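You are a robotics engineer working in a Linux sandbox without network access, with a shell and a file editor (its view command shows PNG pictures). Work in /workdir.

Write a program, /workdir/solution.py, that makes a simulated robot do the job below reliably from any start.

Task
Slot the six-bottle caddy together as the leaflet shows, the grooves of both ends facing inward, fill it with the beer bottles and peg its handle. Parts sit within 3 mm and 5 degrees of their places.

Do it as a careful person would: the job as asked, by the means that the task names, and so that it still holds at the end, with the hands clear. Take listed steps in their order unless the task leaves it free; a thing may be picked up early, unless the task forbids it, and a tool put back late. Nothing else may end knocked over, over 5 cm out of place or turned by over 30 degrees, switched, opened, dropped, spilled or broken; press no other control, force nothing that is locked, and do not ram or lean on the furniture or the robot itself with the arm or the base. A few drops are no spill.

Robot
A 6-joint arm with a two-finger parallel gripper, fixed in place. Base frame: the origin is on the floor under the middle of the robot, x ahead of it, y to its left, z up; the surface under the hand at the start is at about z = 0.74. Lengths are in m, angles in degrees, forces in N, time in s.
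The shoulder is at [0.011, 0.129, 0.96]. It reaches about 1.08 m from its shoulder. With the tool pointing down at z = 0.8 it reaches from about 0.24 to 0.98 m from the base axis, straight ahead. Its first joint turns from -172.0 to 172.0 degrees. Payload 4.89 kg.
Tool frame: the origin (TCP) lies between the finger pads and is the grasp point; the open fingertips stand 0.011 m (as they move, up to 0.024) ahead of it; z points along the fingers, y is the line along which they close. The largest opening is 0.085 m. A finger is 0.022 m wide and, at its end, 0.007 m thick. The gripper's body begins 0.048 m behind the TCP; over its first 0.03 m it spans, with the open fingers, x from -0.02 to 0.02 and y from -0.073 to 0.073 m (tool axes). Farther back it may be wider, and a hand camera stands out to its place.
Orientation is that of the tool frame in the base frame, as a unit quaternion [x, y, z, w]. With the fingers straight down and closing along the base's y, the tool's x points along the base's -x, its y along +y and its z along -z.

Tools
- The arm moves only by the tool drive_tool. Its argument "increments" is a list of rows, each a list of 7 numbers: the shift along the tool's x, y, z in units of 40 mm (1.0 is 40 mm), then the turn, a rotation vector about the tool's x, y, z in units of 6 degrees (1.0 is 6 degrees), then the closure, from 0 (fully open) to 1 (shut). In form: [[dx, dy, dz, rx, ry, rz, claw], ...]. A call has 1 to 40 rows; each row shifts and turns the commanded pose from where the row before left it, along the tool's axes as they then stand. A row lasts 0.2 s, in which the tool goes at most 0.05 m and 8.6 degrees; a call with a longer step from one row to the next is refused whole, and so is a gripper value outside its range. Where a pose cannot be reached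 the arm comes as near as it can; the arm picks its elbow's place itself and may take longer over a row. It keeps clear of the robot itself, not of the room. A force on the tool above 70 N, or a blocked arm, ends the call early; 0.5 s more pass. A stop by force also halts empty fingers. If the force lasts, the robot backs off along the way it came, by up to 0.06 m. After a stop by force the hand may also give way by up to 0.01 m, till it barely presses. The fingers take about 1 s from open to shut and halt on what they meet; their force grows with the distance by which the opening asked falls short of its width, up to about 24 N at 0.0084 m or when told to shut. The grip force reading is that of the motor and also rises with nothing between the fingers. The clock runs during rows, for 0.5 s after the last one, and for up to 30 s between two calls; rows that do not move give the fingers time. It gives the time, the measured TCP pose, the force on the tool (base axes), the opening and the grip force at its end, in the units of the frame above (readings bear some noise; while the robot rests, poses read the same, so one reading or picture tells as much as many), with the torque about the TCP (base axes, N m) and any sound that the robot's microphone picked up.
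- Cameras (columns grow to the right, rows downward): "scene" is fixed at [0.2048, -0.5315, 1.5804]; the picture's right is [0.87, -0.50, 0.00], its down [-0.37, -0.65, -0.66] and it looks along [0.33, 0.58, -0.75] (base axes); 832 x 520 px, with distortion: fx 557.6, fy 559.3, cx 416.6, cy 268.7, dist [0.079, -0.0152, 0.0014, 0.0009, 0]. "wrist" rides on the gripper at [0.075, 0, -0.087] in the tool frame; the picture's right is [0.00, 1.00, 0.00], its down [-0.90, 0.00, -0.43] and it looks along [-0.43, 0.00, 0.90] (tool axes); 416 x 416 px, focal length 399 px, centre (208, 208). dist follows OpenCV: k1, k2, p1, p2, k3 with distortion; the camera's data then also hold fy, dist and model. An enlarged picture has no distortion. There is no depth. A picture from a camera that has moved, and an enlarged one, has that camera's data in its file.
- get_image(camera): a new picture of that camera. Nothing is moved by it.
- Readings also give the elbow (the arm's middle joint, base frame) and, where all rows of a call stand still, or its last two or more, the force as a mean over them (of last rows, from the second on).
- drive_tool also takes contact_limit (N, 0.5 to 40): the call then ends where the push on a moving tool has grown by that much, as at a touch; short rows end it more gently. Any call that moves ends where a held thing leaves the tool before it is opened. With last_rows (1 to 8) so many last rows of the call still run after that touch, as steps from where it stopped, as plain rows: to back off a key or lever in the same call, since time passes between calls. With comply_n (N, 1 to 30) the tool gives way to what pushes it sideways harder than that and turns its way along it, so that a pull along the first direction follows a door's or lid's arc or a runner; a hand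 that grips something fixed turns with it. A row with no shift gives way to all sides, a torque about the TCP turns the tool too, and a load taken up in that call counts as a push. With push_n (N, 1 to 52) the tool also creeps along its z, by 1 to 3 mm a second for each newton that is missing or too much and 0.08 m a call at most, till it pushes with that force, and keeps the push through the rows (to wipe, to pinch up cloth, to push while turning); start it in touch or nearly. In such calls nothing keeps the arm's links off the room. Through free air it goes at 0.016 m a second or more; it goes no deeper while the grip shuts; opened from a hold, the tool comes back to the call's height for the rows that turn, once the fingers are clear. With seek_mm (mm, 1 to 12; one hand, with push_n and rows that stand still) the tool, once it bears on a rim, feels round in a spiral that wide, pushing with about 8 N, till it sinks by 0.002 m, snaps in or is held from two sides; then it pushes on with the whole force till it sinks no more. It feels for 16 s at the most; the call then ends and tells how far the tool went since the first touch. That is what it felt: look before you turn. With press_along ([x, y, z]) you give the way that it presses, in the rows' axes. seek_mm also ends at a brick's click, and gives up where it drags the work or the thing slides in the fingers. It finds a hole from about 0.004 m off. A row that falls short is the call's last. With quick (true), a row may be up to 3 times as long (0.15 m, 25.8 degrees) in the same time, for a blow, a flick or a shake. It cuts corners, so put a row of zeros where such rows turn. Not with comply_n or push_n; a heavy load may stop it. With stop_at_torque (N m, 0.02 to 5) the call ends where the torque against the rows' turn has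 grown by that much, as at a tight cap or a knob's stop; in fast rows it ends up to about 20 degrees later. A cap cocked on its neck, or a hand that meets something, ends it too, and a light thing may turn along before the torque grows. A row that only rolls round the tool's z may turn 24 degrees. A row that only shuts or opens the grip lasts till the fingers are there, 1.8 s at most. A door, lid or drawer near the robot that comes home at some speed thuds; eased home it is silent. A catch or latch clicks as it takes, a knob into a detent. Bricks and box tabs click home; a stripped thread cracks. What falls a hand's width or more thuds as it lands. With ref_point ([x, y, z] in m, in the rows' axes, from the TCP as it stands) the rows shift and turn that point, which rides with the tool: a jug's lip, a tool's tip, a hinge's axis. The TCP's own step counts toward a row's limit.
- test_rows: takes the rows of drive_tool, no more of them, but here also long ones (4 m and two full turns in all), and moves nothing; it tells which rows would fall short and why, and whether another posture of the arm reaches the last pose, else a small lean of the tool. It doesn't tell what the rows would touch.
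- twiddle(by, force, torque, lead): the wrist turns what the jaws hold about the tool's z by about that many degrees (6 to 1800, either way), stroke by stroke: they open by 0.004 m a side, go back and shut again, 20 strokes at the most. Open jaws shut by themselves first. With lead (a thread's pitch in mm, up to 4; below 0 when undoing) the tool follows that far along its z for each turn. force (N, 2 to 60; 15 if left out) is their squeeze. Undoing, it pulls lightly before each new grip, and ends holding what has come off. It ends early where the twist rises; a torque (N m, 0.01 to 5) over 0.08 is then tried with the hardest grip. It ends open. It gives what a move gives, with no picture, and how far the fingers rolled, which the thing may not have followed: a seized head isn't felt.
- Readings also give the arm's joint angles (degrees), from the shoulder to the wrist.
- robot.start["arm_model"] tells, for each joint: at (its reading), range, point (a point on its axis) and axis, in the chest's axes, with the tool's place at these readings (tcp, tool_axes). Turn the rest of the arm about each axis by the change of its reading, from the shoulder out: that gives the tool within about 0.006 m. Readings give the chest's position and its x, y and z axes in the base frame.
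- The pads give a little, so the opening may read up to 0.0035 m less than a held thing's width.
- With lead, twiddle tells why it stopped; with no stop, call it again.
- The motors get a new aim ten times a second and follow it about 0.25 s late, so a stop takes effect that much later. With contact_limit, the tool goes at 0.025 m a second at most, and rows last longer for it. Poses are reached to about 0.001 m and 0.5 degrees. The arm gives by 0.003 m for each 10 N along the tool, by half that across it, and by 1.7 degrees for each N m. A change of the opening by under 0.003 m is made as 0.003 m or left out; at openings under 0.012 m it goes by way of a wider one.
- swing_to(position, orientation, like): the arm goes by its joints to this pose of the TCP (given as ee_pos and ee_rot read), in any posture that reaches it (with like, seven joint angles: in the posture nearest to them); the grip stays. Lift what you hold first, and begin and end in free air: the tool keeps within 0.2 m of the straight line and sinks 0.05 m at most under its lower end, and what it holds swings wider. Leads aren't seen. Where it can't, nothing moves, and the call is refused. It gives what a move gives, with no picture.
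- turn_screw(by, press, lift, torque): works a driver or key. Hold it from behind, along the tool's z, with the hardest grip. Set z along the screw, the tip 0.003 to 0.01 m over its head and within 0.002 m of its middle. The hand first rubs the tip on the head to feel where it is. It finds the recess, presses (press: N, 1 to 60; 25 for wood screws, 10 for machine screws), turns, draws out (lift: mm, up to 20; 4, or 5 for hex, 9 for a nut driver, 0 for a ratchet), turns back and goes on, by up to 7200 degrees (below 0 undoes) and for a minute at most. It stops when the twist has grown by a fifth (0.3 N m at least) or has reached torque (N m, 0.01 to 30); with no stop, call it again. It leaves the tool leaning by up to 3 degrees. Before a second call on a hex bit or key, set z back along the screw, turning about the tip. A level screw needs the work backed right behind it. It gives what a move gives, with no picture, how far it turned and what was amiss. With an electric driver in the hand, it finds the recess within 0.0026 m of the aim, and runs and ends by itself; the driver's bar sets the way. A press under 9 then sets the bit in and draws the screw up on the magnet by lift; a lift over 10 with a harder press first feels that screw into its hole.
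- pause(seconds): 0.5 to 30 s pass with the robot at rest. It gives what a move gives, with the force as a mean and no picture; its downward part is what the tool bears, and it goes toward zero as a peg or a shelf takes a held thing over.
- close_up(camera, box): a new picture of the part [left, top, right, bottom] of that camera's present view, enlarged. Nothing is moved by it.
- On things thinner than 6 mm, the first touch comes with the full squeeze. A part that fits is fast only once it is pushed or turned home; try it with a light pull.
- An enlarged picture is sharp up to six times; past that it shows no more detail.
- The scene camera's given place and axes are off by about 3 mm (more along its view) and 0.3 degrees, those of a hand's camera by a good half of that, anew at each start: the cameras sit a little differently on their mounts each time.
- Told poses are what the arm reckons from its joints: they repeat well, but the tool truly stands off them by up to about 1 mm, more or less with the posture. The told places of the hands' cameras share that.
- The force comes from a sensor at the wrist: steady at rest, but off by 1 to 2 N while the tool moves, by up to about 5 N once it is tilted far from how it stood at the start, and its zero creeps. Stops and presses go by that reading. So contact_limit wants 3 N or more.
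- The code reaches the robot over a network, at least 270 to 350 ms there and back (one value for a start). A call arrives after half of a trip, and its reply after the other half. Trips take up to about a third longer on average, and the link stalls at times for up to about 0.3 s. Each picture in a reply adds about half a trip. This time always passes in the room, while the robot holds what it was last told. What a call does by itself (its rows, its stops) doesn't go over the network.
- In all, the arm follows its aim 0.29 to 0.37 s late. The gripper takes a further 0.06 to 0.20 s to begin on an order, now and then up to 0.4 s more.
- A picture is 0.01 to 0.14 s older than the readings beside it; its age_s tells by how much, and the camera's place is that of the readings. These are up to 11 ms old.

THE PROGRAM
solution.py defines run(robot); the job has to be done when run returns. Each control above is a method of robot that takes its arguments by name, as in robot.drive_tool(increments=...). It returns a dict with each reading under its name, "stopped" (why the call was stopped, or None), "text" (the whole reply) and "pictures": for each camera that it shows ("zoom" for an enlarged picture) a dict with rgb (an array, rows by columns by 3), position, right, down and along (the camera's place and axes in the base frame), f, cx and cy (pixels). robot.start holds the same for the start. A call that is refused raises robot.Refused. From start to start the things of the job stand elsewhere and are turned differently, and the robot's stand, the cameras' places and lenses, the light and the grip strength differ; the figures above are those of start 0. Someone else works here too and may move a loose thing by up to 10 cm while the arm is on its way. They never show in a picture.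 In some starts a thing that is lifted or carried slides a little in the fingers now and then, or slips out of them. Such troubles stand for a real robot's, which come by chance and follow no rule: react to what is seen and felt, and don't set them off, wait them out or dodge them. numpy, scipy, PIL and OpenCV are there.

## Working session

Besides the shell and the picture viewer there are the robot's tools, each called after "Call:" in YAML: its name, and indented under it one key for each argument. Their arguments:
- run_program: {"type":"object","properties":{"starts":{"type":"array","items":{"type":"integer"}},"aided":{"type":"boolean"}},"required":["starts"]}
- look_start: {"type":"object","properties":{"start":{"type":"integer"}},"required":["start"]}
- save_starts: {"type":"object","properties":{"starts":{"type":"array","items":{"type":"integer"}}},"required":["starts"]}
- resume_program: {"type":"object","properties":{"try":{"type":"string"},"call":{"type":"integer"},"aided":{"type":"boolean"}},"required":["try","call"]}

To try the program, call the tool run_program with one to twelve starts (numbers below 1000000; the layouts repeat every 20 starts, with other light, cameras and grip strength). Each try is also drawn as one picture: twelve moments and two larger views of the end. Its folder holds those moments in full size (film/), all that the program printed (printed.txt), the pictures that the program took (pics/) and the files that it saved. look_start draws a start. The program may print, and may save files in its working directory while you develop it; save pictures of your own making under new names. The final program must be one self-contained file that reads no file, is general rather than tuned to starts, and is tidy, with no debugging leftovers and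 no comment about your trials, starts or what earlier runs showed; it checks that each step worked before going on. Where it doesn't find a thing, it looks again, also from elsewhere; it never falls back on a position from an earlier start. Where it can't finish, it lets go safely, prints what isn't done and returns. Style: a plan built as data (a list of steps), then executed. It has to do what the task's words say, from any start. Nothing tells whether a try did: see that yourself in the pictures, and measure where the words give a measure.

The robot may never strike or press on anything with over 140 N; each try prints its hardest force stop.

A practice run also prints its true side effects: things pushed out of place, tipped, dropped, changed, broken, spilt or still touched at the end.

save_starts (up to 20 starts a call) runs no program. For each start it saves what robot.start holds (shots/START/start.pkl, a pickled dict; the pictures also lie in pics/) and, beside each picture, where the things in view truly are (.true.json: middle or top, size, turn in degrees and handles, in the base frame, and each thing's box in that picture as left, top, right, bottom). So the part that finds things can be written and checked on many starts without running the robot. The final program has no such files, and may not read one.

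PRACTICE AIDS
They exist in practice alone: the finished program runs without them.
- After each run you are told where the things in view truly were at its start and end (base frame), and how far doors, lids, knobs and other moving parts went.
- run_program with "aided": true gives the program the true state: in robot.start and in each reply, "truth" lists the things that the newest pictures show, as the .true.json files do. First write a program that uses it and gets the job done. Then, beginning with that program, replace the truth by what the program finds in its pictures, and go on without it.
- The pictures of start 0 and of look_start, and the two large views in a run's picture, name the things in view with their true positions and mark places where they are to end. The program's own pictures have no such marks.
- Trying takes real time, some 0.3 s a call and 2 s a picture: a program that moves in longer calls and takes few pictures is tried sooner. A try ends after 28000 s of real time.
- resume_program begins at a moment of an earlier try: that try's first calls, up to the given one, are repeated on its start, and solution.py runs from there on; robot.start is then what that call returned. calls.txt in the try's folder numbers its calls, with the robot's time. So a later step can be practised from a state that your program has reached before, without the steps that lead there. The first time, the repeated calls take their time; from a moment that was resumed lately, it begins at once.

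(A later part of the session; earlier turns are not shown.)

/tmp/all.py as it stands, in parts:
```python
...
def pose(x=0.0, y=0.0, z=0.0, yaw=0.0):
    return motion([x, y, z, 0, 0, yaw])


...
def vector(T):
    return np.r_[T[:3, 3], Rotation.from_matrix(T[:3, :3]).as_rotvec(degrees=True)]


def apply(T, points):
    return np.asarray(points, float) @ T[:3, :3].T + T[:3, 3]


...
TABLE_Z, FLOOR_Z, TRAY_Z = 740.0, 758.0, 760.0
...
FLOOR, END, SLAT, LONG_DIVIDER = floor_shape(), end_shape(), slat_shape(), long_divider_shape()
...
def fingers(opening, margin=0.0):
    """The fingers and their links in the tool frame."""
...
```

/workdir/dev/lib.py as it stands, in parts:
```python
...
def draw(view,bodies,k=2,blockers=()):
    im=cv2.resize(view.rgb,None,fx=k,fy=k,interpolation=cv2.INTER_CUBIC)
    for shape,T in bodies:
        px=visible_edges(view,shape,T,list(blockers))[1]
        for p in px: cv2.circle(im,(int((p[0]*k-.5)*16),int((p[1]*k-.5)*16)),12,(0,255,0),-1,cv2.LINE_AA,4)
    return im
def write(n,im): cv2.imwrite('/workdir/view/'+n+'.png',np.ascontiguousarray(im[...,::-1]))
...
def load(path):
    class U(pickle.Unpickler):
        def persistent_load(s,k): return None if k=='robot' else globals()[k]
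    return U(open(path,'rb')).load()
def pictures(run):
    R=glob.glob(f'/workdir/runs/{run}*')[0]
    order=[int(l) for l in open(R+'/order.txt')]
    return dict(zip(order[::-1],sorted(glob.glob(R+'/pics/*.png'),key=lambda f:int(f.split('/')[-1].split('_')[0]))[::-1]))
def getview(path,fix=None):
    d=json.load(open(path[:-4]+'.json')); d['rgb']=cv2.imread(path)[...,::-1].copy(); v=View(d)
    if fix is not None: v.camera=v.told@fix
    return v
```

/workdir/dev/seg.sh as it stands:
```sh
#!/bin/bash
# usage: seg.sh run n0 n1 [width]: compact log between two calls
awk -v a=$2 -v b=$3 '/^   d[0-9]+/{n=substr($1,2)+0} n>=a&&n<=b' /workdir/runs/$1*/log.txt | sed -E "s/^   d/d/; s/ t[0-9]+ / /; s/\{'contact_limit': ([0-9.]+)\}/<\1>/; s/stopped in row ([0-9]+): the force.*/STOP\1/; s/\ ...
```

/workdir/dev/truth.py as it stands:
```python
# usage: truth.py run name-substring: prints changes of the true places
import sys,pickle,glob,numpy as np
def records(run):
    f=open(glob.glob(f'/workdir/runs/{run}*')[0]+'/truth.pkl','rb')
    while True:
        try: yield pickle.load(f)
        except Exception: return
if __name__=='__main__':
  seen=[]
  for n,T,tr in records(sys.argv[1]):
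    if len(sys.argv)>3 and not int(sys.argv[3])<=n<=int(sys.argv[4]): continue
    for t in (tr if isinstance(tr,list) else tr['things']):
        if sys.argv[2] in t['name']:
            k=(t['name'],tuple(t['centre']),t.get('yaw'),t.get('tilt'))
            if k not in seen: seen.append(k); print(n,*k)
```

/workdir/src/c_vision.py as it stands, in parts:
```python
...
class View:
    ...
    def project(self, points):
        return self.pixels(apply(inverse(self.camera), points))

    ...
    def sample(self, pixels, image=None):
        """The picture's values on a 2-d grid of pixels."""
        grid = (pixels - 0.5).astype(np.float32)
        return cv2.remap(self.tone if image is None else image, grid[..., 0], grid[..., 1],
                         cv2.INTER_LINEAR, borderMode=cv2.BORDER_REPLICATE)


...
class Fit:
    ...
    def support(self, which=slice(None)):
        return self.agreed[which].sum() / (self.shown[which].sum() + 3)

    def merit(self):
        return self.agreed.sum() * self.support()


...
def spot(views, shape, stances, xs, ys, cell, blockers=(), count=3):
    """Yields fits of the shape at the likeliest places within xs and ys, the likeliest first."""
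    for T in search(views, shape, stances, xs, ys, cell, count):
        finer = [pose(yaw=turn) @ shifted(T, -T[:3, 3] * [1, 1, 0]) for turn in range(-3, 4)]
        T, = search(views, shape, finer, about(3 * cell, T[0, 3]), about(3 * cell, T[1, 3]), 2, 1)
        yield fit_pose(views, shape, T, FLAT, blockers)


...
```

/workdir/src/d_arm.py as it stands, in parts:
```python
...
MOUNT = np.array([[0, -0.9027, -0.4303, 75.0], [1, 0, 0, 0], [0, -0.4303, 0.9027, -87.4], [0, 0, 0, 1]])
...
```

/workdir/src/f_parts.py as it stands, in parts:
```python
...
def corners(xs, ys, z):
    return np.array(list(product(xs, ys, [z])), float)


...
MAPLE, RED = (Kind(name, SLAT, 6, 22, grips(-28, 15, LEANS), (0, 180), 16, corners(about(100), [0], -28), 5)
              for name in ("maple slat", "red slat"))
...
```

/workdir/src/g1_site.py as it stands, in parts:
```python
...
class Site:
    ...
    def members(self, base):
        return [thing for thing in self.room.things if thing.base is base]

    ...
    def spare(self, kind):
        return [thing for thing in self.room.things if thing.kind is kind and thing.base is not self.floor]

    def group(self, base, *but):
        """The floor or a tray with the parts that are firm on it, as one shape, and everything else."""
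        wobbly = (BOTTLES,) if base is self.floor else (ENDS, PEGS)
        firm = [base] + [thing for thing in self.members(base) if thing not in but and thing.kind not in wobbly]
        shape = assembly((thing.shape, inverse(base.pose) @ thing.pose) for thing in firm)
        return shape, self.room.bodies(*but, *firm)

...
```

View /workdir/view/p.png

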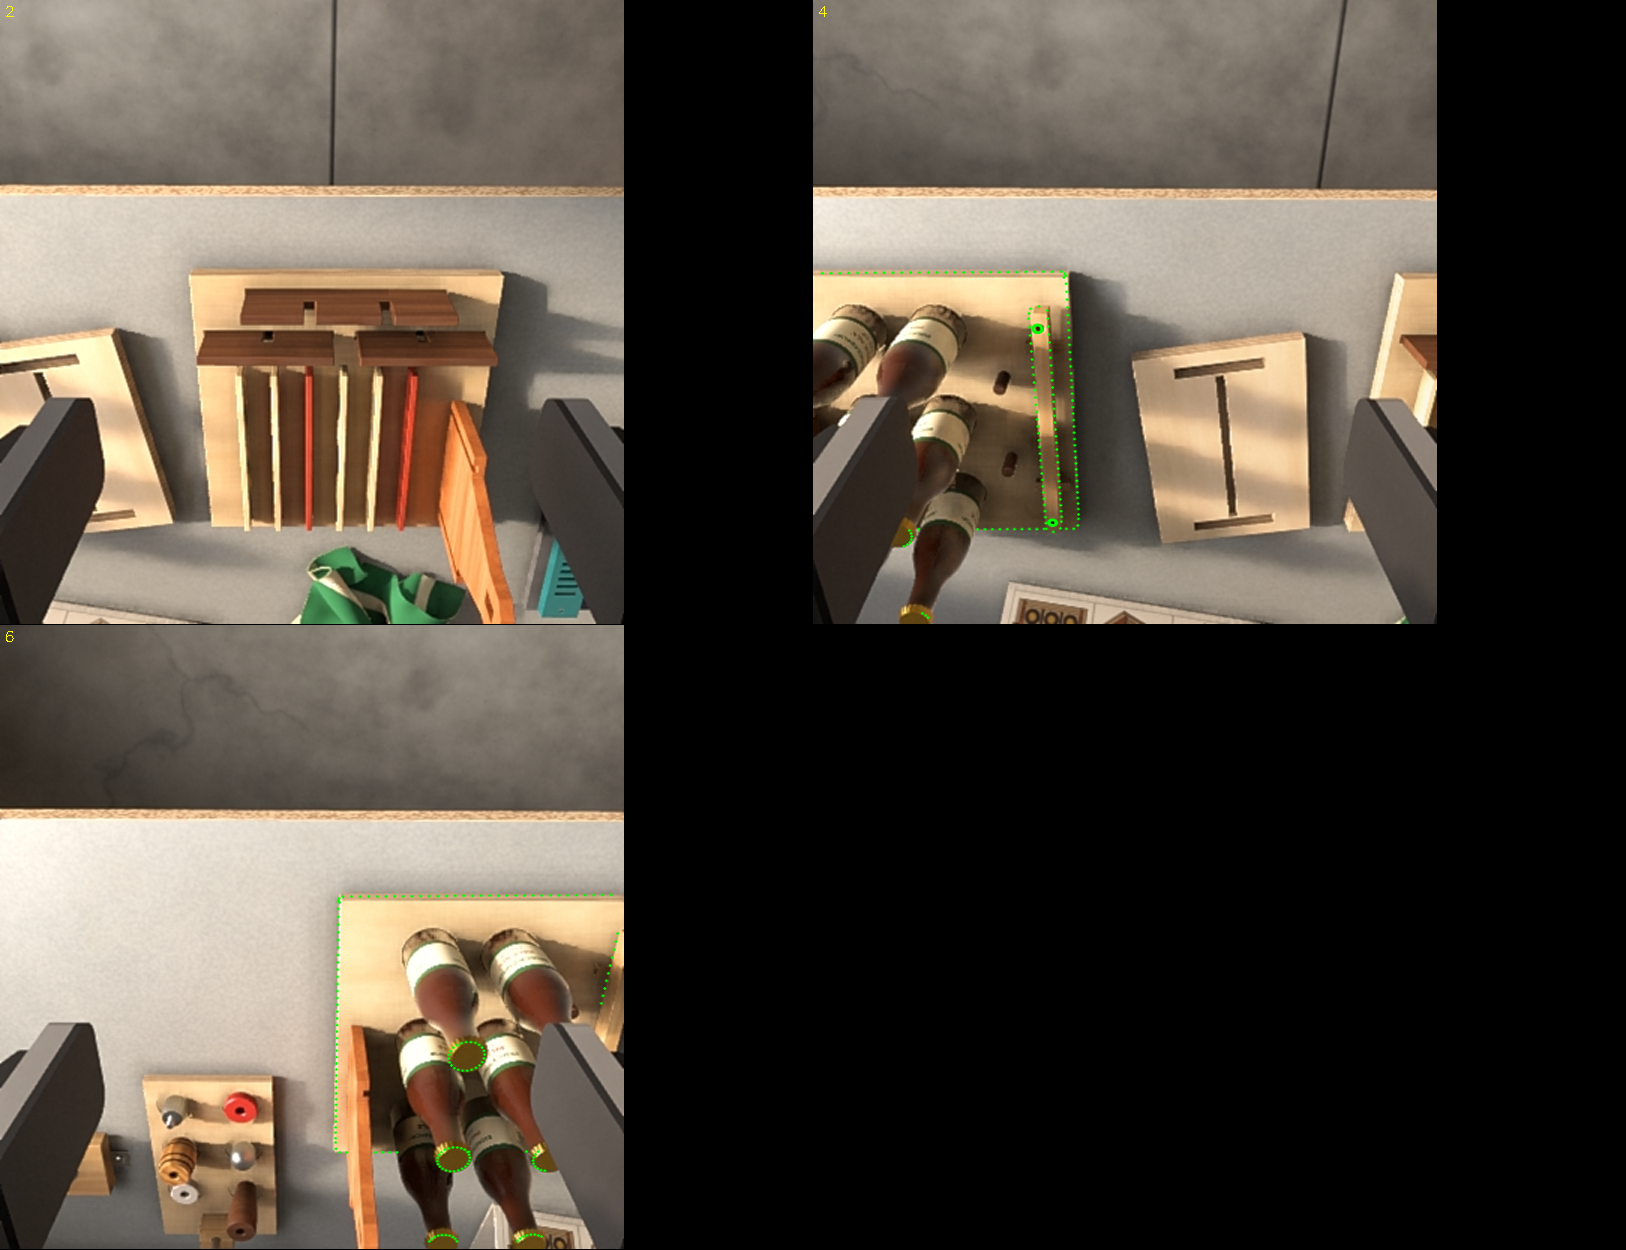

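```bash
cd /workdir; cat > /tmp/a.py <<'E'
exec(open('/workdir/dev/lib.py').read())
job,n=load('runs/031_start61/state1.pkl')
P=pictures('031_start61')
v=getview(P[2],job.arm.hand_fix)
tray=job.trays[0]
print(vector(tray.pose))
for t in job.members(tray): print(t.kind.name,vector(t.pose))
im=draw(v,[(t.shape,t.pose) for t in [tray]+job.members(tray)],3)
write('p',im[450:1150,200:1200])
E
python3 /tmp/a.py; python3 - <<'E'
import json,glob
for f in glob.glob('/workdir/shots/1/pics/*scene*.true.json'):
    d=json.load(open(f))
    for t in (d if isinstance(d,list) else d.get('things',d)): print({k:v for k,v in t.items() if k in('name','middle','top','turn','size')})
E
```

```text
[722.28 454.73 760.66   0.     0.    -0.1 ]
red slat [763.09 352.65 779.66   0.     0.    -0.1 ]
maple slat [763.16 386.65 779.66   0.     0.    -0.1 ]
maple slat [763.22 420.65 779.66   0.     0.    -0.1 ]
red slat [763.28 454.65 779.66   0.     0.    -0.1 ]
maple slat [763.34 488.65 779.66   0.     0.    -0.1 ]
maple slat [763.4  522.65 779.66   0.     0.    -0.1 ]
long divider [584.28 454.98 817.66   0.     0.    89.9 ]
short divider [628.15 381.9  811.66   0.     0.    89.9 ]
short divider [628.41 527.9  811.66   0.     0.    89.9 ]
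end [781.5  572.62 760.66  -0.    -0.   -90.1 ]
{'name': 'caddy floor', 'size': [0.246, 0.17, 0.018]}
{'name': 'caddy end', 'size': [0.012, 0.158, 0.218]}
{'name': 'handle peg', 'size': [0.013, 0.013, 0.044]}
{'name': 'caddy end', 'size': [0.012, 0.158, 0.218]}
{'name': 'handle peg', 'size': [0.013, 0.013, 0.044]}
{'name': 'maple slat', 'size': [0.201, 0.006, 0.028]}
{'name': 'maple slat', 'size': [0.201, 0.006, 0.028]}
{'name': 'red slat', 'size': [0.201, 0.006, 0.028]}
{'name': 'red slat', 'size': [0.201, 0.006, 0.028]}
{'name': 'maple slat', 'size': [0.201, 0.006, 0.028]}
{'name': 'maple slat', 'size': [0.201, 0.006, 0.028]}
{'name': 'long divider', 'size': [0.186, 0.009, 0.066]}
{'name': 'short divider', 'size': [0.123, 0.009, 0.06]}
{'name': 'short divider', 'size': [0.123, 0.009, 0.06]}
{'name': 'small beer bottle', 'size': [0.052, 0.052, 0.166]}
{'name': 'small beer bottle', 'size': [0.052, 0.052, 0.166]}
```

View /workdir/view/p.png

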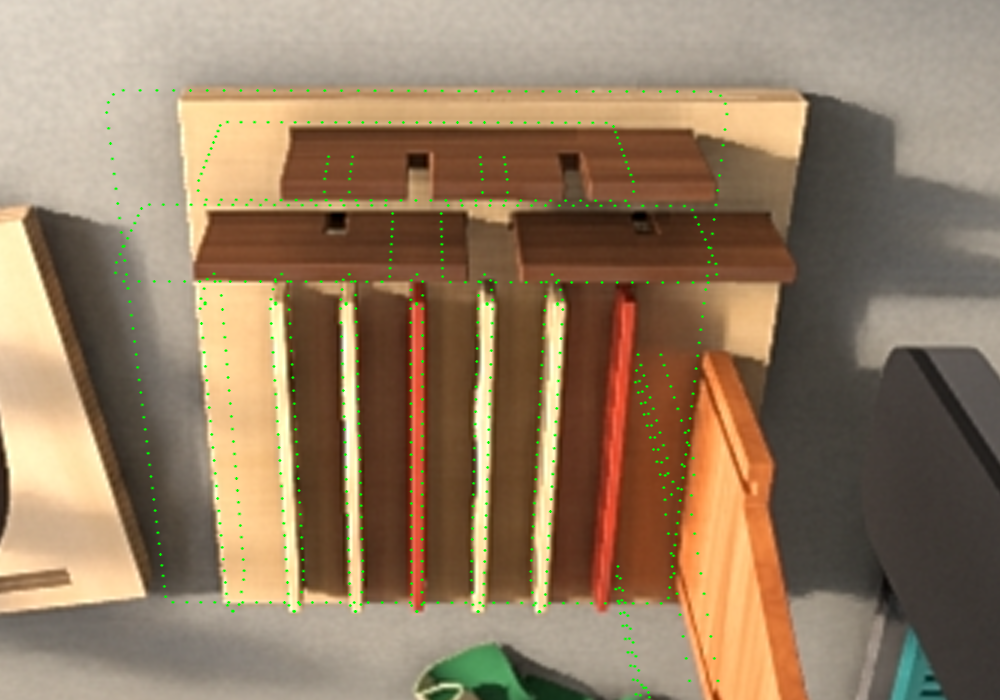

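```bash
cd /workdir; cat > /tmp/a.py <<'E'
exec(open('/workdir/dev/lib.py').read())
import os
for R in sorted(glob.glob('runs/031*')):
    r=R.split('/')[1]
    job,n=load(R+'/state1.pkl'); P=pictures(r)
    views=[getview(P[k]) for k in sorted(P)[:3]]
    for v in views: v.blockers=[(fingers(85,2.0),v.told@inverse(MOUNT))]
    out=[]
    for shape,z,turn in ((FLOOR,FLOOR_Z,180),(job.group(job.trays[0])[0],TRAY_Z,360),(job.group(job.trays[1])[0],TRAY_Z,360)):
        t=time.time()
        fits=list(spot(views,shape,[pose(z=z,yaw=a) for a in range(0,turn,4)],(400,950),(-550,700),5,count=5))
        out.append(' '.join('%.2f/%d'%(f.support(),f.merit()) for f in fits))
    def redness(slat):
        points = apply(slat.pose, corners(np.linspace(-80, 80, 9), [0], 0))
        view = min(views, key=lambda v: np.linalg.norm(v.camera[:3, 3] - slat.pose[:3, 3])); view.camera=view.told@job.arm.hand_fix
        red, green, blue = np.median(view.sample(view.project(points)[None])[0], axis=0)
        return red / (green + blue)
    print(r[-2:],' | '.join(out),np.sort([redness(s) for s in job.spare(MAPLE)+job.spare(RED)]))
E
OMP_NUM_THREADS=1 python3 /tmp/a.py
```

```text
42 0.94/214 0.54/93 0.43/58 0.57/96 0.43/60 | 0.77/391 0.50/173 0.55/183 0.53/162 0.44/141 | 0.72/310 0.34/69 0.35/74 0.42/100 0.36/79 [0.59 0.59 0.6  0.6  0.81 0.84]
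44 0.98/239 0.47/54 0.43/48 0.40/39 0.42/46 | 0.79/341 0.60/203 0.79/341 0.50/134 0.56/158 | 0.69/236 0.66/213 0.38/87 0.33/63 0.49/89 [0.59 0.59 0.59 0.6  0.83 0.85]
60 0.88/200 0.52/90 0.47/68 0.52/90 0.51/79 | 0.80/432 0.79/429 0.64/288 0.60/252 0.64/283 | 0.72/310 0.46/99 0.36/72 0.41/100 0.42/83 [0.57 0.57 0.58 0.58 0.8  0.83]
61 0.66/118 0.55/82 0.39/41 0.50/64 0.47/56 | 0.54/157 0.55/153 0.52/128 0.49/116 0.53/161 | 0.64/151 0.35/60 0.33/58 0.37/74 0.35/58 [0.55 0.55 0.55 0.55 0.59 0.85]
62 0.95/215 0.57/103 0.52/76 0.44/60 0.42/58 | 0.69/303 0.69/303 0.54/200 0.58/203 0.49/137 | 0.72/312 0.44/112 0.39/95 0.42/104 0.50/118 [0.53 0.54 0.54 0.54 0.75 0.76]
63 0.81/159 0.46/62 0.59/107 0.48/63 0.45/59 | 0.67/284 0.46/136 0.54/191 0.45/118 0.39/101 | 0.62/227 0.43/97 0.52/128 0.41/93 0.38/86 [0.57 0.57 0.57 0.57 0.79 0.85]
64 0.98/228 0.50/57 0.48/54 0.55/81 0.51/68 | 0.79/338 0.64/233 0.79/333 0.53/142 0.64/232 | 0.76/284 0.47/129 0.47/129 0.34/58 0.43/107 [0.56 0.57 0.57 0.58 0.79 0.83]
65 0.66/88 0.57/87 0.43/48 0.46/57 0.53/58 | 0.47/124 0.49/150 0.36/69 0.41/99 0.45/123 | 0.47/125 0.36/71 0.45/116 0.35/68 0.38/84 [0.55 0.55 0.55 0.55 0.76 0.79]
66 0.79/190 0.47/68 0.45/60 0.55/88 0.66/131 | 0.68/270 0.60/224 0.55/199 0.68/245 0.47/138 | 0.54/161 0.38/70 0.34/73 0.42/97 0.46/106 [0.57 0.57 0.57 0.58 0.79 0.82]
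67 0.84/216 0.83/213 0.32/31 0.39/54 0.38/49 | 0.73/281 0.56/158 0.51/153 0.57/181 0.33/58 | 0.58/146 0.57/145 0.39/68 0.46/94 0.32/48 [0.57 0.57 0.57 0.57 0.79 0.81]
71 0.62/93 0.34/28 0.45/56 0.46/57 0.47/57 | 0.61/231 0.46/133 0.56/191 0.56/189 0.50/152 | 0.47/104 0.52/133 0.51/134 0.44/91 0.46/105 [0.56 0.56 0.56 0.57 0.76 0.78]
73 0.85/183 0.85/185 0.53/79 0.35/34 0.35/42 | 0.89/454 0.67/270 0.67/273 0.60/234 0.66/241 | 0.65/229 0.32/58 0.29/52 0.31/56 0.35/71 [0.54 0.54 0.55 0.55 0.77 0.8 ]
```

```bash
cd /workdir; dev/seg.sh 031_start60 335 400 170
```

```text
d336 r4 [643.6 92.4 827.6] F [-0.1 -0.5 -1.2] M [-0.01 0.02 -0.01] w8.8 
d338 r4 [643.1 91.8 827.6] F [-0.2 0. -2.2] M [-0.01 0.03 -0.01] w8.8 
d340 r4 [643.7 92.8 828.] F [-0.3 -0.2 -1.3] M [0. 0.01 -0.01] w8.8 
d341 r4 [643.8 91.8 827.8] F [0.4 1. -0.6] M [-0.02 -0.01 -0.01] w8.8 
d342 r4 [643.9 92.3 828.2] F [0.3 -0.4 -1.3] M [-0.02 -0. 0.01] w8.8 
 align 342 [0.44 -0.27 0.12 0.44 0.06 0.89]
d343 r2 [644.2 92.1 821.5] F [-1.3 -0.3 4.1] M [0.05 0.07 0.03] w8.8 
 feel [0] level 6.0 left 4.8 miss [0.81 -0.41 4.11 0.8 0.01 5.42] felt [0.91 -0.49 0. 0. 0. -0.04]
d344 r3 [644.3 92.1 825.2] F [0.3 -0.1 -1.5] M [0. -0. -0.01] w8.8 
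 fit [345, 346] [-0.04 -0.01 -0.1 -0.03 -0.01 -0.01] [0.14 0.05 -0.04 -0.04 0.18 0.03] sup [0.98 0.9 0.94 0.27] [221 563 123 30] 0.5s
d347 r5 [641.6 92.1 827.4] F [0.4 0. -0.9] M [-0.01 0.01 0.01] w8.8 
 align 348 [-0.21 0.19 -0.72 -0.21 -0.06 0.28]
d349 r2 [642.1 91.7 823.3] F [-0.3 0.3 7.6] M [0.02 0.31 -0.04] w8.8 
 feel [0] level 6.0 left 6.7 miss [-0.52 -0.62 7.13 -0.52 -0.48 6.3] felt [-0.77 0.41 -0. 0. 0. -0.1]
d350 r2 [641.4 92.1 824.] F [0.7 0.2 -0.4] M [-0.01 0.02 0.01] w8.8 
 fit [351, 352] [0.03 0.03 -0.07 -0.03 -0.01 -0.] [0.12 0.02 -0.01 -0.03 0.09 0.03] sup [0.98 0.89 0.94 0.29] [215 564 126 29] 0.2s
d353 r5 [643.9 92.9 827.1] F [0.1 -0.7 -1.7] M [-0.01 0.01 -0.02] w8.8 
d354 r4 [644. 93.6 828.2] F [0.1 0.1 -1.2] M [-0.02 -0.01 -0.02] w8.8 
d355 r4 [643.8 93.5 827.7] F [0.4 -0.4 -1.2] M [-0.01 0.01 -0.02] w8.8 
d356 r4 [643.7 93.4 827.3] F [0.4 0.7 -1.4] M [-0.02 0.01 0.02] w8.8 
d357 r4 [644.6 93.2 827.9] F [-0.3 -0.1 -1.4] M [-0. -0.01 0.02] w8.8 
d358 r4 [643.7 93.4 827.4] F [0.3 0.5 -1.5] M [0.01 0.01 0.01] w8.8 
d359 r4 [644.5 93.1 828.2] F [1. -0.6 -1.3] M [0. 0.01 0.02] w8.8 
d360 r4 [643.5 93.7 827.6] F [0.3 -0.1 -1.1] M [0.02 0.02 0.01] w8.8 
d361 r4 [644.3 93.1 827.8] F [0. -0.7 -0.7] M [-0.02 0.01 -0.01] w8.8 
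 align 361 [0.22 -0.15 0.26 0.22 -0.29 0.12]
d362 r2 [644.8 93.1 823.2] F [-0.3 -0.1 6.3] M [-0.02 0.34 0.02] w8.8 
 feel [0] level 6.0 left 6.6 miss [0.44 -0.47 7.02 0.44 -0.41 6.26] felt [1.41 0.27 -0. 0. 0. -0.08]
d363 r2 [643.6 93.5 823.9] F [0.2 -0.2 -1.3] M [0. 0.03 0.01] w8.8 
 fit [364, 365] [0.06 -0.07 -0.22 -0.03 -0.01 0.01] [-0.02 0.11 -0.12 -0.04 0.08 0.02] sup [0.97 0.9 0.93 0.3] [216 566 126 31] 0.2s
d366 r5 [642.7 90.8 827.9] F [0.4 0.4 -1.] M [-0. -0.01 0.01] w8.8 
d368 r4 [643.1 91.9 827.4] F [-0.5 0.7 -1.1] M [-0.02 0.02 0.] w8.8 
 align 368 [0.27 0.18 -0.18 0.27 -0.04 -0.18]
d369 r2 [643.3 91.6 821.8] F [-2.2 -0.4 5.6] M [0.04 0.1 0.03] w8.8 
 feel [0] level 6.0 left 5.1 miss [0.99 -0.09 4.11 0.98 -0.29 6.03] felt [-0.04 -0.59 -0. 0. 0. 0.12]
d370 r2 [643.2 91.9 825.5] F [0.1 0.2 -1.8] M [0.01 0.02 -0.01] w8.8 
TROUBLE 370 Trouble('the long divider does not go in')
d373 r40 [642.8 91.7 945.9] F [0.4 -0.1 -1.] M [-0.01 0.01 0.01] w8.8 
d374 r32 [642.7 91.9 1041.5] F [-0.3 0.2 -1.7] M [-0.03 0.01 0.01] w8.8 
d375 r14 [644.6 82.2 1050.1] F [0.2 0.2 -1.5] M [-0.03 0. 0.] w8.8 
 fit [376, 377] [0.16 0.02 0.1 0.04 0.01 -0.16] [0.16 -0. -0.04 -0.01 0.02 0.03] sup [0.97 0.93 0.89 0.85] [527 791 126 147] 0.3s
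 rehold 376 show [-0.01 -0.02 -0.06]
 fit [376, 377] [-0. 0. 0.11 0.04 0. 0.] [-0.02 -0.02 -0.05 -0. 0. 0.02] sup [0.97 0.92 0.89 0.86] [527 792 126 148] 0.3s
d378 r15 [642.7 91.9 1040.] F [0.2 -0.3 -1.2] M [-0.01 -0.01 0.01] w8.8 
 fit [379, 380] [0.18 0.14 -0.5 -0.01 0.02 0.04] [-0.2 -0.1 -0.01 -0.01 -0.62 0.01] sup [0.96 0.94 0.93 0.88] [406 787 131 120] 0.3s
d381 r6 [643.3 92.2 1030.] F [0.4 0.1 -1.6] M [-0.01 0.02 -0.] w8.8 
 align 382 [-0.22 -0.2 0.13 -0.23 0.02 -0.67]
d383 r2 [643. 92.4 1021.9] F [-0.1 0.4 -1.1] M [-0.03 0.03 0.01] w8.8 
d384 r2 [643.3 92.2 1017.4] F [0.4 0. -1.] M [-0.01 0.03 0.03] w8.8 
 feel [] level 209.0 left 201.2 miss [-0.05 -0.23 201.59 -0.05 -0. 200.78] felt [0. 0. 0. 0. 0. 0.]
d385 r40 [644.2 93.5 856.6] F [-0.7 -0.4 -1.3] M [-0.04 0.05 0.04] w8.8 <4.0> 
d386 r8 [644.2 93.3 824.5] F [-1.4 -0.6 -0.5] M [-0.11 0.17 0.02] w8.8 <4.0> 
 advance 11.0 -> 8.3
 fit [387, 388] [-0.17 -0.16 -0.1 -0.03 -0.01 0.12] [-0.05 0.04 -0.02 -0.03 0.09 0.02] sup [0.98 0.91 0.95 0.34] [217 562 124 28] 0.2s
d389 r5 [642.7 92.4 827.7] F [0.2 -0.6 -1.1] M [-0.03 0.02 0.03] w8.8 
d390 r4 [643.6 92.4 828.1] F [0.6 -0.4 -0.8] M [-0.03 0.03 -0.] w8.8 
d392 r4 [642.8 92.8 828.2] F [0.4 -0.5 -0.9] M [-0.03 0.01 0.01] w8.8 
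d393 r4 [643.1 92.6 827.5] F [0.3 -1.1 -1.8] M [-0.04 0.03 0.02] w8.8 
 align 393 [0.19 0.16 -0.27 0.19 0.04 -0.25]
d394 r2 [643.2 92.7 823.2] F [-0.4 -0.3 6.2] M [-0.06 0.43 -0.01] w8.8 
 feel [0] level 6.0 left 6.5 miss [-0.01 0.3 6.99 -0.01 0.2 6.04] felt [0. 0. 0. 0. 0. 0.]
d395 r2 [642.9 92.7 824.] F [0.2 -0.5 -2.] M [-0.02 0. -0.] w8.8 
 fit [396, 397] [-0.04 0.07 -0.22 -0.03 -0.01 -0.] [-0.04 0. -0.02 -0.02 0.03 0.02] sup [0.98 0.9 0.95 0.37] [212 564 123 29] 0.2s
d398 r5 [642.7 91.7 828.] F [0.8 0.1 -1.4] M [-0.02 0.03 0.01] w8.8 
d399 r4 [643.4 91.1 827.3] F [0.6 -0.5 -1.2] M [-0.04 0.01 0.03] w8.8 
d400 r4 [643.2 92.5 828.2] F [0.1 0. -1.1] M [-0.05 0.02 0.] w8.8 
```

```bash
cd /workdir; cat > /tmp/a.py <<'E'
exec(open('/workdir/dev/lib.py').read())
import os
for R in sorted(glob.glob('runs/031*')):
    r=R.split('/')[1]
    if r[-2:] not in '61 65 71 66 63'.split(): continue
    job,n=load(R+'/state1.pkl'); P=pictures(r)
    print(r,vector(job.arm.hand_fix),vector(job.trays[0].pose)[[0,1,5]],vector(job.trays[1].pose)[[0,1,5]])
    for fix,FLAT in ((None,(6,6,.5,0,0,3)),(None,(6,6,3,0,0,3)),(job.arm.hand_fix,(6,6,.5,0,0,3)),(job.arm.hand_fix,(6,6,3,0,0,3))):
        views=[getview(P[k],fix) for k in sorted(P)[:3]]
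        for v in views: v.blockers=[(fingers(85,2.0),v.told@inverse(MOUNT))]
        out=[]
        for shape,z,turn in ((job.group(job.trays[0])[0],TRAY_Z,360),(job.group(job.trays[1])[0],TRAY_Z,360)):
            t=time.time()
            fits=list(spot(views,shape,[pose(z=z,yaw=a) for a in range(0,turn,4)],(400,950),(-550,700),5,count=4))
            out.append(' '.join('%.2f/%d@%d,%d,%.0f'%(f.support(),f.merit(),*f.pose[:3,3]) for f in fits))
        print('  ',' | '.join(out))
E
OMP_NUM_THREADS=1 python3 /tmp/a.py
```

```text
031_start61 [-1.22  0.72  4.49 -0.04 -0.04 -0.09] [722.28 454.73  -0.1 ] [ 722.46 -111.14    0.55]
   0.54/157@721,456,760 0.55/153@721,491,760 0.52/128@720,494,760 0.49/116@805,457,760 | 0.64/151@719,-109,760 0.35/60@717,196,760 0.33/58@765,167,760 0.37/74@797,171,760
   0.59/189@719,456,764 0.80/328@719,491,765 0.51/125@718,494,763 0.48/112@805,457,760 | 0.65/153@719,-109,759 0.36/63@718,196,759 0.35/62@763,167,762 0.36/70@797,171,760
   0.77/304@722,489,760 0.53/145@722,454,760 0.77/303@722,489,760 0.55/154@787,455,760 | 0.62/146@721,-110,760 0.35/63@718,195,760 0.32/54@764,166,760 0.38/78@799,171,760
   0.84/363@721,489,762 0.56/165@721,454,762 0.86/359@720,488,763 0.52/135@785,455,762 | 0.62/145@721,-110,761 0.32/51@717,195,759 0.32/53@765,166,759 0.39/82@799,171,760
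031_start63 [ 0.03 -0.56  2.81  0.    0.17  0.07] [636.46 394.    -4.14] [ 625.84 -215.82    1.93]
   0.67/284@637,391,760 0.46/136@635,394,760 0.54/191@634,357,760 0.45/118@638,429,760 | 0.62/227@627,-217,760 0.43/97@636,363,760 0.52/128@627,-256,760 0.41/93@720,-213,760
   0.79/394@635,392,764 0.57/204@635,393,762 0.61/248@633,358,764 0.48/135@638,429,759 | 0.75/336@625,-217,763 0.42/91@636,363,759 0.49/111@625,-256,763 0.45/111@721,-213,759
   0.80/412@636,393,760 0.80/414@636,393,760 0.62/261@634,359,760 0.63/241@639,427,760 | 0.77/356@626,-215,760 0.39/73@622,-250,760 0.40/88@637,365,760 0.46/125@638,392,760
   0.84/451@636,394,761 0.84/455@636,394,761 0.62/259@633,360,762 0.67/264@638,427,762 | 0.79/368@625,-215,761 0.35/57@621,-250,761 0.47/117@637,365,758 0.48/134@638,393,762
031_start65 [-0.53 -0.6   5.68 -0.12  0.08 -0.1 ] [752.35 390.4   -5.58] [ 692.53 -221.29    6.13]
   0.47/124@752,390,760 0.49/150@749,354,760 0.36/69@813,350,760 0.41/99@749,392,760 | 0.47/125@687,-223,760 0.36/71@673,64,760 0.45/116@644,41,760 0.35/68@646,63,760
   0.83/404@749,389,765 0.63/246@746,355,765 0.36/68@813,350,760 0.42/101@750,392,760 | 0.48/131@687,-223,761 0.37/73@672,64,760 0.43/107@644,41,760 0.33/59@646,64,762
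   0.80/373@752,390,760 0.81/398@752,390,760 0.60/233@749,355,760 0.50/146@812,349,760 | 0.69/274@693,-221,760 0.34/64@649,65,760 0.36/82@643,38,760 0.35/74@655,22,760
   0.85/439@751,390,762 0.85/442@751,389,762 0.67/284@747,356,762 0.54/169@810,350,762 | 0.68/271@692,-221,761 0.35/70@648,64,761 0.37/85@644,38,758 0.38/85@655,22,759
031_start66 [ 0.65 -0.83  2.82 -0.1  -0.17 -0.07] [593.07 438.87  -3.54] [ 571.93 -158.07    0.24]
   0.68/270@592,439,760 0.60/224@590,405,760 0.55/199@588,371,760 0.68/245@594,473,760 | 0.54/161@572,-156,760 0.38/70@571,-196,760 0.34/73@541,147,760 0.42/97@603,-157,760
   0.85/423@591,440,764 0.66/265@589,405,763 0.53/187@588,371,762 0.69/256@594,473,762 | 0.70/265@570,-157,764 0.57/156@568,-197,764 0.41/109@542,147,762 0.45/112@601,-157,762
   0.83/396@593,438,760 0.64/259@591,404,760 0.64/256@591,404,760 0.54/190@589,370,760 | 0.64/222@572,-157,761 0.53/134@570,-197,760 0.42/115@544,146,760 0.42/112@540,146,760
   0.84/410@592,438,762 0.66/269@590,404,762 0.65/265@590,404,762 0.56/208@588,370,762 | 0.72/283@571,-158,762 0.54/142@569,-198,762 0.41/111@544,146,760 0.40/106@540,146,760
031_start71 [-0.39 -0.03  1.88  0.08  0.06 -0.11] [722.27 339.44  -0.28] [ 720.77 -260.32   -0.25]
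   0.61/231@723,338,760 0.46/133@722,305,760 0.56/191@714,379,760 0.56/189@714,379,760 | 0.47/104@721,-261,760 0.52/133@726,-259,760 0.51/134@728,-239,760 0.44/91@720,-260,760
   0.70/304@721,338,763 0.67/286@720,305,764 0.56/187@715,378,758 0.57/194@714,379,760 | 0.51/126@722,-260,761 0.55/144@724,-259,762 0.51/134@728,-239,761 0.45/96@719,-260,761
   0.67/281@722,339,760 0.58/201@721,372,760 0.58/206@713,380,760 0.58/212@721,304,760 | 0.55/145@724,-259,760 0.57/154@724,-259,760 0.49/119@727,-239,760 0.40/84@738,15,760
   0.70/307@721,339,761 0.62/231@720,373,762 0.59/208@713,380,760 0.56/194@722,304,759 | 0.56/149@722,-259,762 0.55/145@722,-259,762 0.49/125@728,-239,758 0.43/96@739,15,759
```

```bash
cd /workdir; python3 dev/show.py 031_start60 345 346 379 380; python3 dev/truth.py 031_start60 "long div" 300 700 | head -40;  grep -E "feel|STEP (9|10) |placed" runs/031_start60/log.txt | awk '/STEP 9/{p=1} /STEP 10/{p=0} p' | cut -c1-150
```

```text
302 long divider (0.63, 0.086, 0.791) -153.0 0
317 long divider (0.63, 0.086, 0.792) -153.0 0
320 long divider (0.629, 0.086, 0.796) -153.0 0
324 long divider (0.629, 0.087, 0.792) -153.0 0
335 long divider (0.631, 0.086, 0.795) -153.0 0
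339 long divider (0.63, 0.086, 0.795) -153.0 0
345 long divider (0.631, 0.086, 0.793) -153.0 1
348 long divider (0.629, 0.086, 0.795) -153.0 1
351 long divider (0.629, 0.086, 0.792) -153.0 0
364 long divider (0.631, 0.087, 0.792) -153.0 0
367 long divider (0.63, 0.085, 0.796) -153.0 0
371 long divider (0.63, 0.086, 0.793) -153.0 0
372 long divider (0.63, 0.086, 0.793) -153.0 1
376 long divider (0.63, 0.086, 1.018) 167.0 1
379 long divider (0.63, 0.086, 1.008) -153.0 0
382 long divider (0.63, 0.086, 0.998) -153.0 1
387 long divider (0.631, 0.087, 0.792) -153.0 1
391 long divider (0.631, 0.086, 0.796) -153.0 0
405 long divider (0.63, 0.085, 0.794) -153.0 1
419 long divider (0.631, 0.086, 0.794) -153.0 1
427 long divider (0.63, 0.087, 0.792) -153.0 0
455 long divider (0.629, 0.085, 0.794) -153.0 1
458 long divider (0.631, 0.088, 0.795) -153.0 1
460 long divider (0.631, 0.087, 0.796) -153.0 1
465 long divider (0.632, 0.087, 0.792) -153.0 0
468 long divider (0.629, 0.086, 0.795) -153.0 0
470 long divider (0.63, 0.087, 0.796) -153.0 1
475 long divider (0.63, 0.087, 0.793) -153.0 0
480 long divider (0.63, 0.085, 1.018) 167.0 0
483 long divider (0.631, 0.086, 1.008) -153.0 0
491 long divider (0.629, 0.085, 0.797) -153.0 1
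497 long divider (0.631, 0.086, 0.794) -153.0 0
520 long divider (0.63, 0.086, 0.794) -153.0 0
528 long divider (0.631, 0.086, 0.793) -153.0 0
539 long divider (0.632, 0.086, 0.794) -153.0 0
554 long divider (0.629, 0.087, 0.796) -153.0 0
562 long divider (0.629, 0.087, 0.791) -153.0 0
567 long divider (0.631, 0.086, 1.017) 167.0 0
573 long divider (0.631, 0.086, 0.997) -153.0 1
578 long divider (0.629, 0.086, 0.796) -153.0 1
STEP 9 long divider call 251 real 455 cpu 30
  feel [] level 209.0 left 200.2 miss [  0.51   0.43 200.05   0.51  -0.16 200.45] felt [0. 0. 0. 0. 0. 0.]
  feel [0] level 6.0 left 5.0 miss [-0.03 -0.44  4.53 -0.03 -0.11  5.41] felt [0. 0. 0. 0. 0. 0.]
  feel [0] level 6.0 left 6.7 miss [-0.13 -0.19  7.08 -0.13 -0.03  6.4 ] felt [ 0.14  0.11 -0.    0.    0.    0.05]
  feel [0] level 6.0 left 6.8 miss [-0.05 -0.09  7.09 -0.05  0.29  6.59] felt [ 0.31  0.04 -0.    0.    0.   -0.05]
  feel [0] level 6.0 left 6.6 miss [ 0.29 -0.13  6.72  0.29 -0.07  6.41] felt [-0.25  0.73 -0.    0.    0.   -0.11]
  feel [0] level 6.0 left 5.2 miss [0.04 0.2  4.66 0.04 0.04 5.64] felt [-0.28 -0.83  0.    0.    0.   -0.  ]
  feel [0] level 6.0 left 4.8 miss [ 0.81 -0.41  4.11  0.8   0.01  5.42] felt [ 0.91 -0.49  0.    0.    0.   -0.04]
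  feel [0] level 6.0 left 6.7 miss [-0.52 -0.62  7.13 -0.52 -0.48  6.3 ] felt [-0.77  0.41 -0.    0.    0.   -0.1 ]
  feel [0] level 6.0 left 6.6 miss [ 0.44 -0.47  7.02  0.44 -0.41  6.26] felt [ 1.41  0.27 -0.    0.    0.   -0.08]
  feel [0] level 6.0 left 5.1 miss [ 0.99 -0.09  4.11  0.98 -0.29  6.03] felt [-0.04 -0.59 -0.    0.    0.    0.12]
  feel [] level 209.0 left 201.2 miss [ -0.05  -0.23 201.59  -0.05  -0.   200.78] felt [0. 0. 0. 0. 0. 0.]
  feel [0] level 6.0 left 6.5 miss [-0.01  0.3   6.99 -0.01  0.2   6.04] felt [0. 0. 0. 0. 0. 0.]
  feel [0] level 6.0 left 4.7 miss [-0.55  0.23  4.09 -0.55  0.01  5.23] felt [-0.12 -0.47 -0.    0.    0.    0.04]
  feel [0] level 6.0 left 6.5 miss [0.22 0.18 7.05 0.22 0.21 5.91] felt [-0.43  0.24  0.    0.    0.   -0.03]
  feel [0] level 6.0 left 4.7 miss [ 0.42 -0.38  3.93  0.42 -0.04  5.56] felt [ 0.84 -0.46 -0.    0.    0.    0.13]
  feel [0] level 6.0 left 6.8 miss [ 0.05 -0.53  7.4   0.05 -0.19  6.18] felt [ 0.94  0.41  0.    0.    0.   -0.  ]
  feel [0] level 6.0 left 4.5 miss [0.61 0.43 3.75 0.61 0.36 5.33] felt [-0.04 -0.59 -0.    0.    0.    0.12]
  feel [0] level 6.0 left 4.2 miss [-0.03 -0.16  3.68 -0.04 -0.24  4.78] felt [-1.03  0.   -0.    0.    0.   -0.08]
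  feel [0] level 6.0 left 6.7 miss [ 0.29 -0.5   7.14  0.29 -0.62  6.2 ] felt [0.91 0.56 0.   0.   0.   0.01]
  feel [0] level 6.0 left 6.4 miss [-0.   -0.18  6.62 -0.    0.13  6.22] felt [-0.12  0.97  0.    0.    0.   -0.08]
  feel [] level 209.0 left 200.0 miss [ -0.51   0.06 199.84  -0.51   0.14 200.11] felt [0. 0. 0. 0. 0. 0.]
  feel [1] level 6.0 left 5.2 miss [ 0.72 -0.4   4.46  0.71  0.26  5.94] felt [0. 0. 0. 0. 0. 0.]
  feel [0] level 6.0 left 6.2 miss [ 0.23 -0.37  6.36  0.22 -0.31  5.94] felt [-0.04 -0.01 -0.    0.    0.   -0.  ]
  feel [0] level 6.0 left 6.3 miss [-0.03 -0.19  6.38 -0.03  0.12  6.16] felt [-0.43  0.24  0.    0.    0.   -0.03]
  feel [0] level 6.0 left 4.9 miss [-0.23 -0.02  4.35 -0.23  0.13  5.46] felt [-0.31 -0.56  0.    0.    0.    0.07]
  feel [0] level 6.0 left 6.5 miss [-0.34 -0.31  6.52 -0.34 -0.09  6.47] felt [ 0.64 -0.02  0.    0.    0.   -0.08]
  feel [0] level 6.0 left 6.3 miss [ 0.   -0.06  6.37  0.   -0.15  6.18] felt [-1.05 -0.25 -0.    0.    0.    0.02]
  feel [1] level 6.0 left 5.0 miss [ 1.05 -0.11  4.01  1.04 -0.34  5.97] felt [ 0.84 -0.46 -0.    0.    0.    0.13]
  feel [0] level 6.0 left 6.5 miss [-0.08 -0.46  6.3  -0.08 -0.22  6.62] felt [-0.85  0.62  0.    0.    0.    0.03]
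  feel [0] level 6.0 left 6.8 miss [-0.18  0.45  6.76 -0.18  0.23  6.75] felt [-0.86  1.01 -0.    0.    0.   -0.21]
  feel [] level 209.0 left 200.0 miss [  0.26  -0.3  199.75   0.25   0.29 200.16] felt [0. 0. 0. 0. 0. 0.]
  feel [0] level 6.0 left 6.6 miss [ 0.31 -0.49  6.52  0.31 -0.12  6.63] felt [0. 0. 0. 0. 0. 0.]
  feel [0] level 6.0 left 6.6 miss [0.03 0.15 6.63 0.03 0.53 6.52] felt [-0.18  0.19 -0.    0.    0.   -0.07]
  feel [0] level 6.0 left 5.3 miss [ 0.01 -0.2   4.92  0.01 -0.36  5.64] felt [-0.31 -0.56  0.    0.    0.    0.07]
  feel [0] level 6.0 left 6.6 miss [ 0.17 -0.11  6.6   0.17 -0.11  6.6 ] felt [ 0.94  0.41  0.    0.    0.   -0.  ]
  feel [0] level 6.0 left 5.4 miss [0.64 0.13 4.78 0.64 0.22 5.95] felt [ 0.84 -0.46 -0.    0.    0.    0.13]
  feel [0] level 6.0 left 6.8 miss [-0.2  -0.04  6.92 -0.2  -0.04  6.61] felt [-1.09  0.09  0.    0.    0.    0.02]
  feel [0] level 6.0 left 5.0 miss [0.18 0.35 4.61 0.18 0.37 5.38] felt [-0.58 -0.85 -0.    0.    0.    0.07]
  feel [0] level 6.0 left 6.4 miss [-0.37  0.23  6.47 -0.37  0.22  6.42] felt [ 1.21 -0.16 -0.    0.    0.    0.01]
  feel [0] level 6.0 left 6.4 miss [-0.01  0.01  6.54 -0.01  0.32  6.36] felt [-0.12  0.97  0.    0.    0.   -0.08]
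  feel [] level 209.0 left 200.2 miss [ -0.03   0.52 200.5   -0.04   0.52 199.97] felt [0. 0. 0. 0. 0. 0.]
  feel [0] level 6.0 left 5.4 miss [ 0.15 -0.88  4.61  0.14 -0.47  6.19] felt [0. 0. 0. 0. 0. 0.]
  feel [0] level 6.0 left 6.6 miss [ 0.12 -0.09  6.86  0.12 -0.35  6.43] felt [ 0.09  0.22  0.    0.    0.   -0.02]
  feel [0] level 6.0 left 6.7 miss [0.16 0.26 7.11 0.16 0.23 6.31] felt [-0.43  0.24  0.    0.    0.   -0.03]
  feel [0] level 6.0 left 5.3 miss [ 1.03 -0.2   4.31  1.02  0.07  6.21] felt [-0.31 -0.56  0.    0.    0.    0.07]
  feel [0] level 6.0 left 6.7 miss [ 0.15 -0.08  6.92  0.14 -0.08  6.57] felt [-0.66  0.36 -0.    0.    0.    0.  ]
  feel [] level 6.0 left 3.0 miss [-0.19  0.08  3.13 -0.19 -0.09  2.79] felt [-1.06 -0.49  0.    0.    0.    0.08]
  placed [-0.51 -0.84 -0.07  0.01  0.    0.05] floor [630.72  86.08 758.35  -0.02  -0.02  27.03]
```

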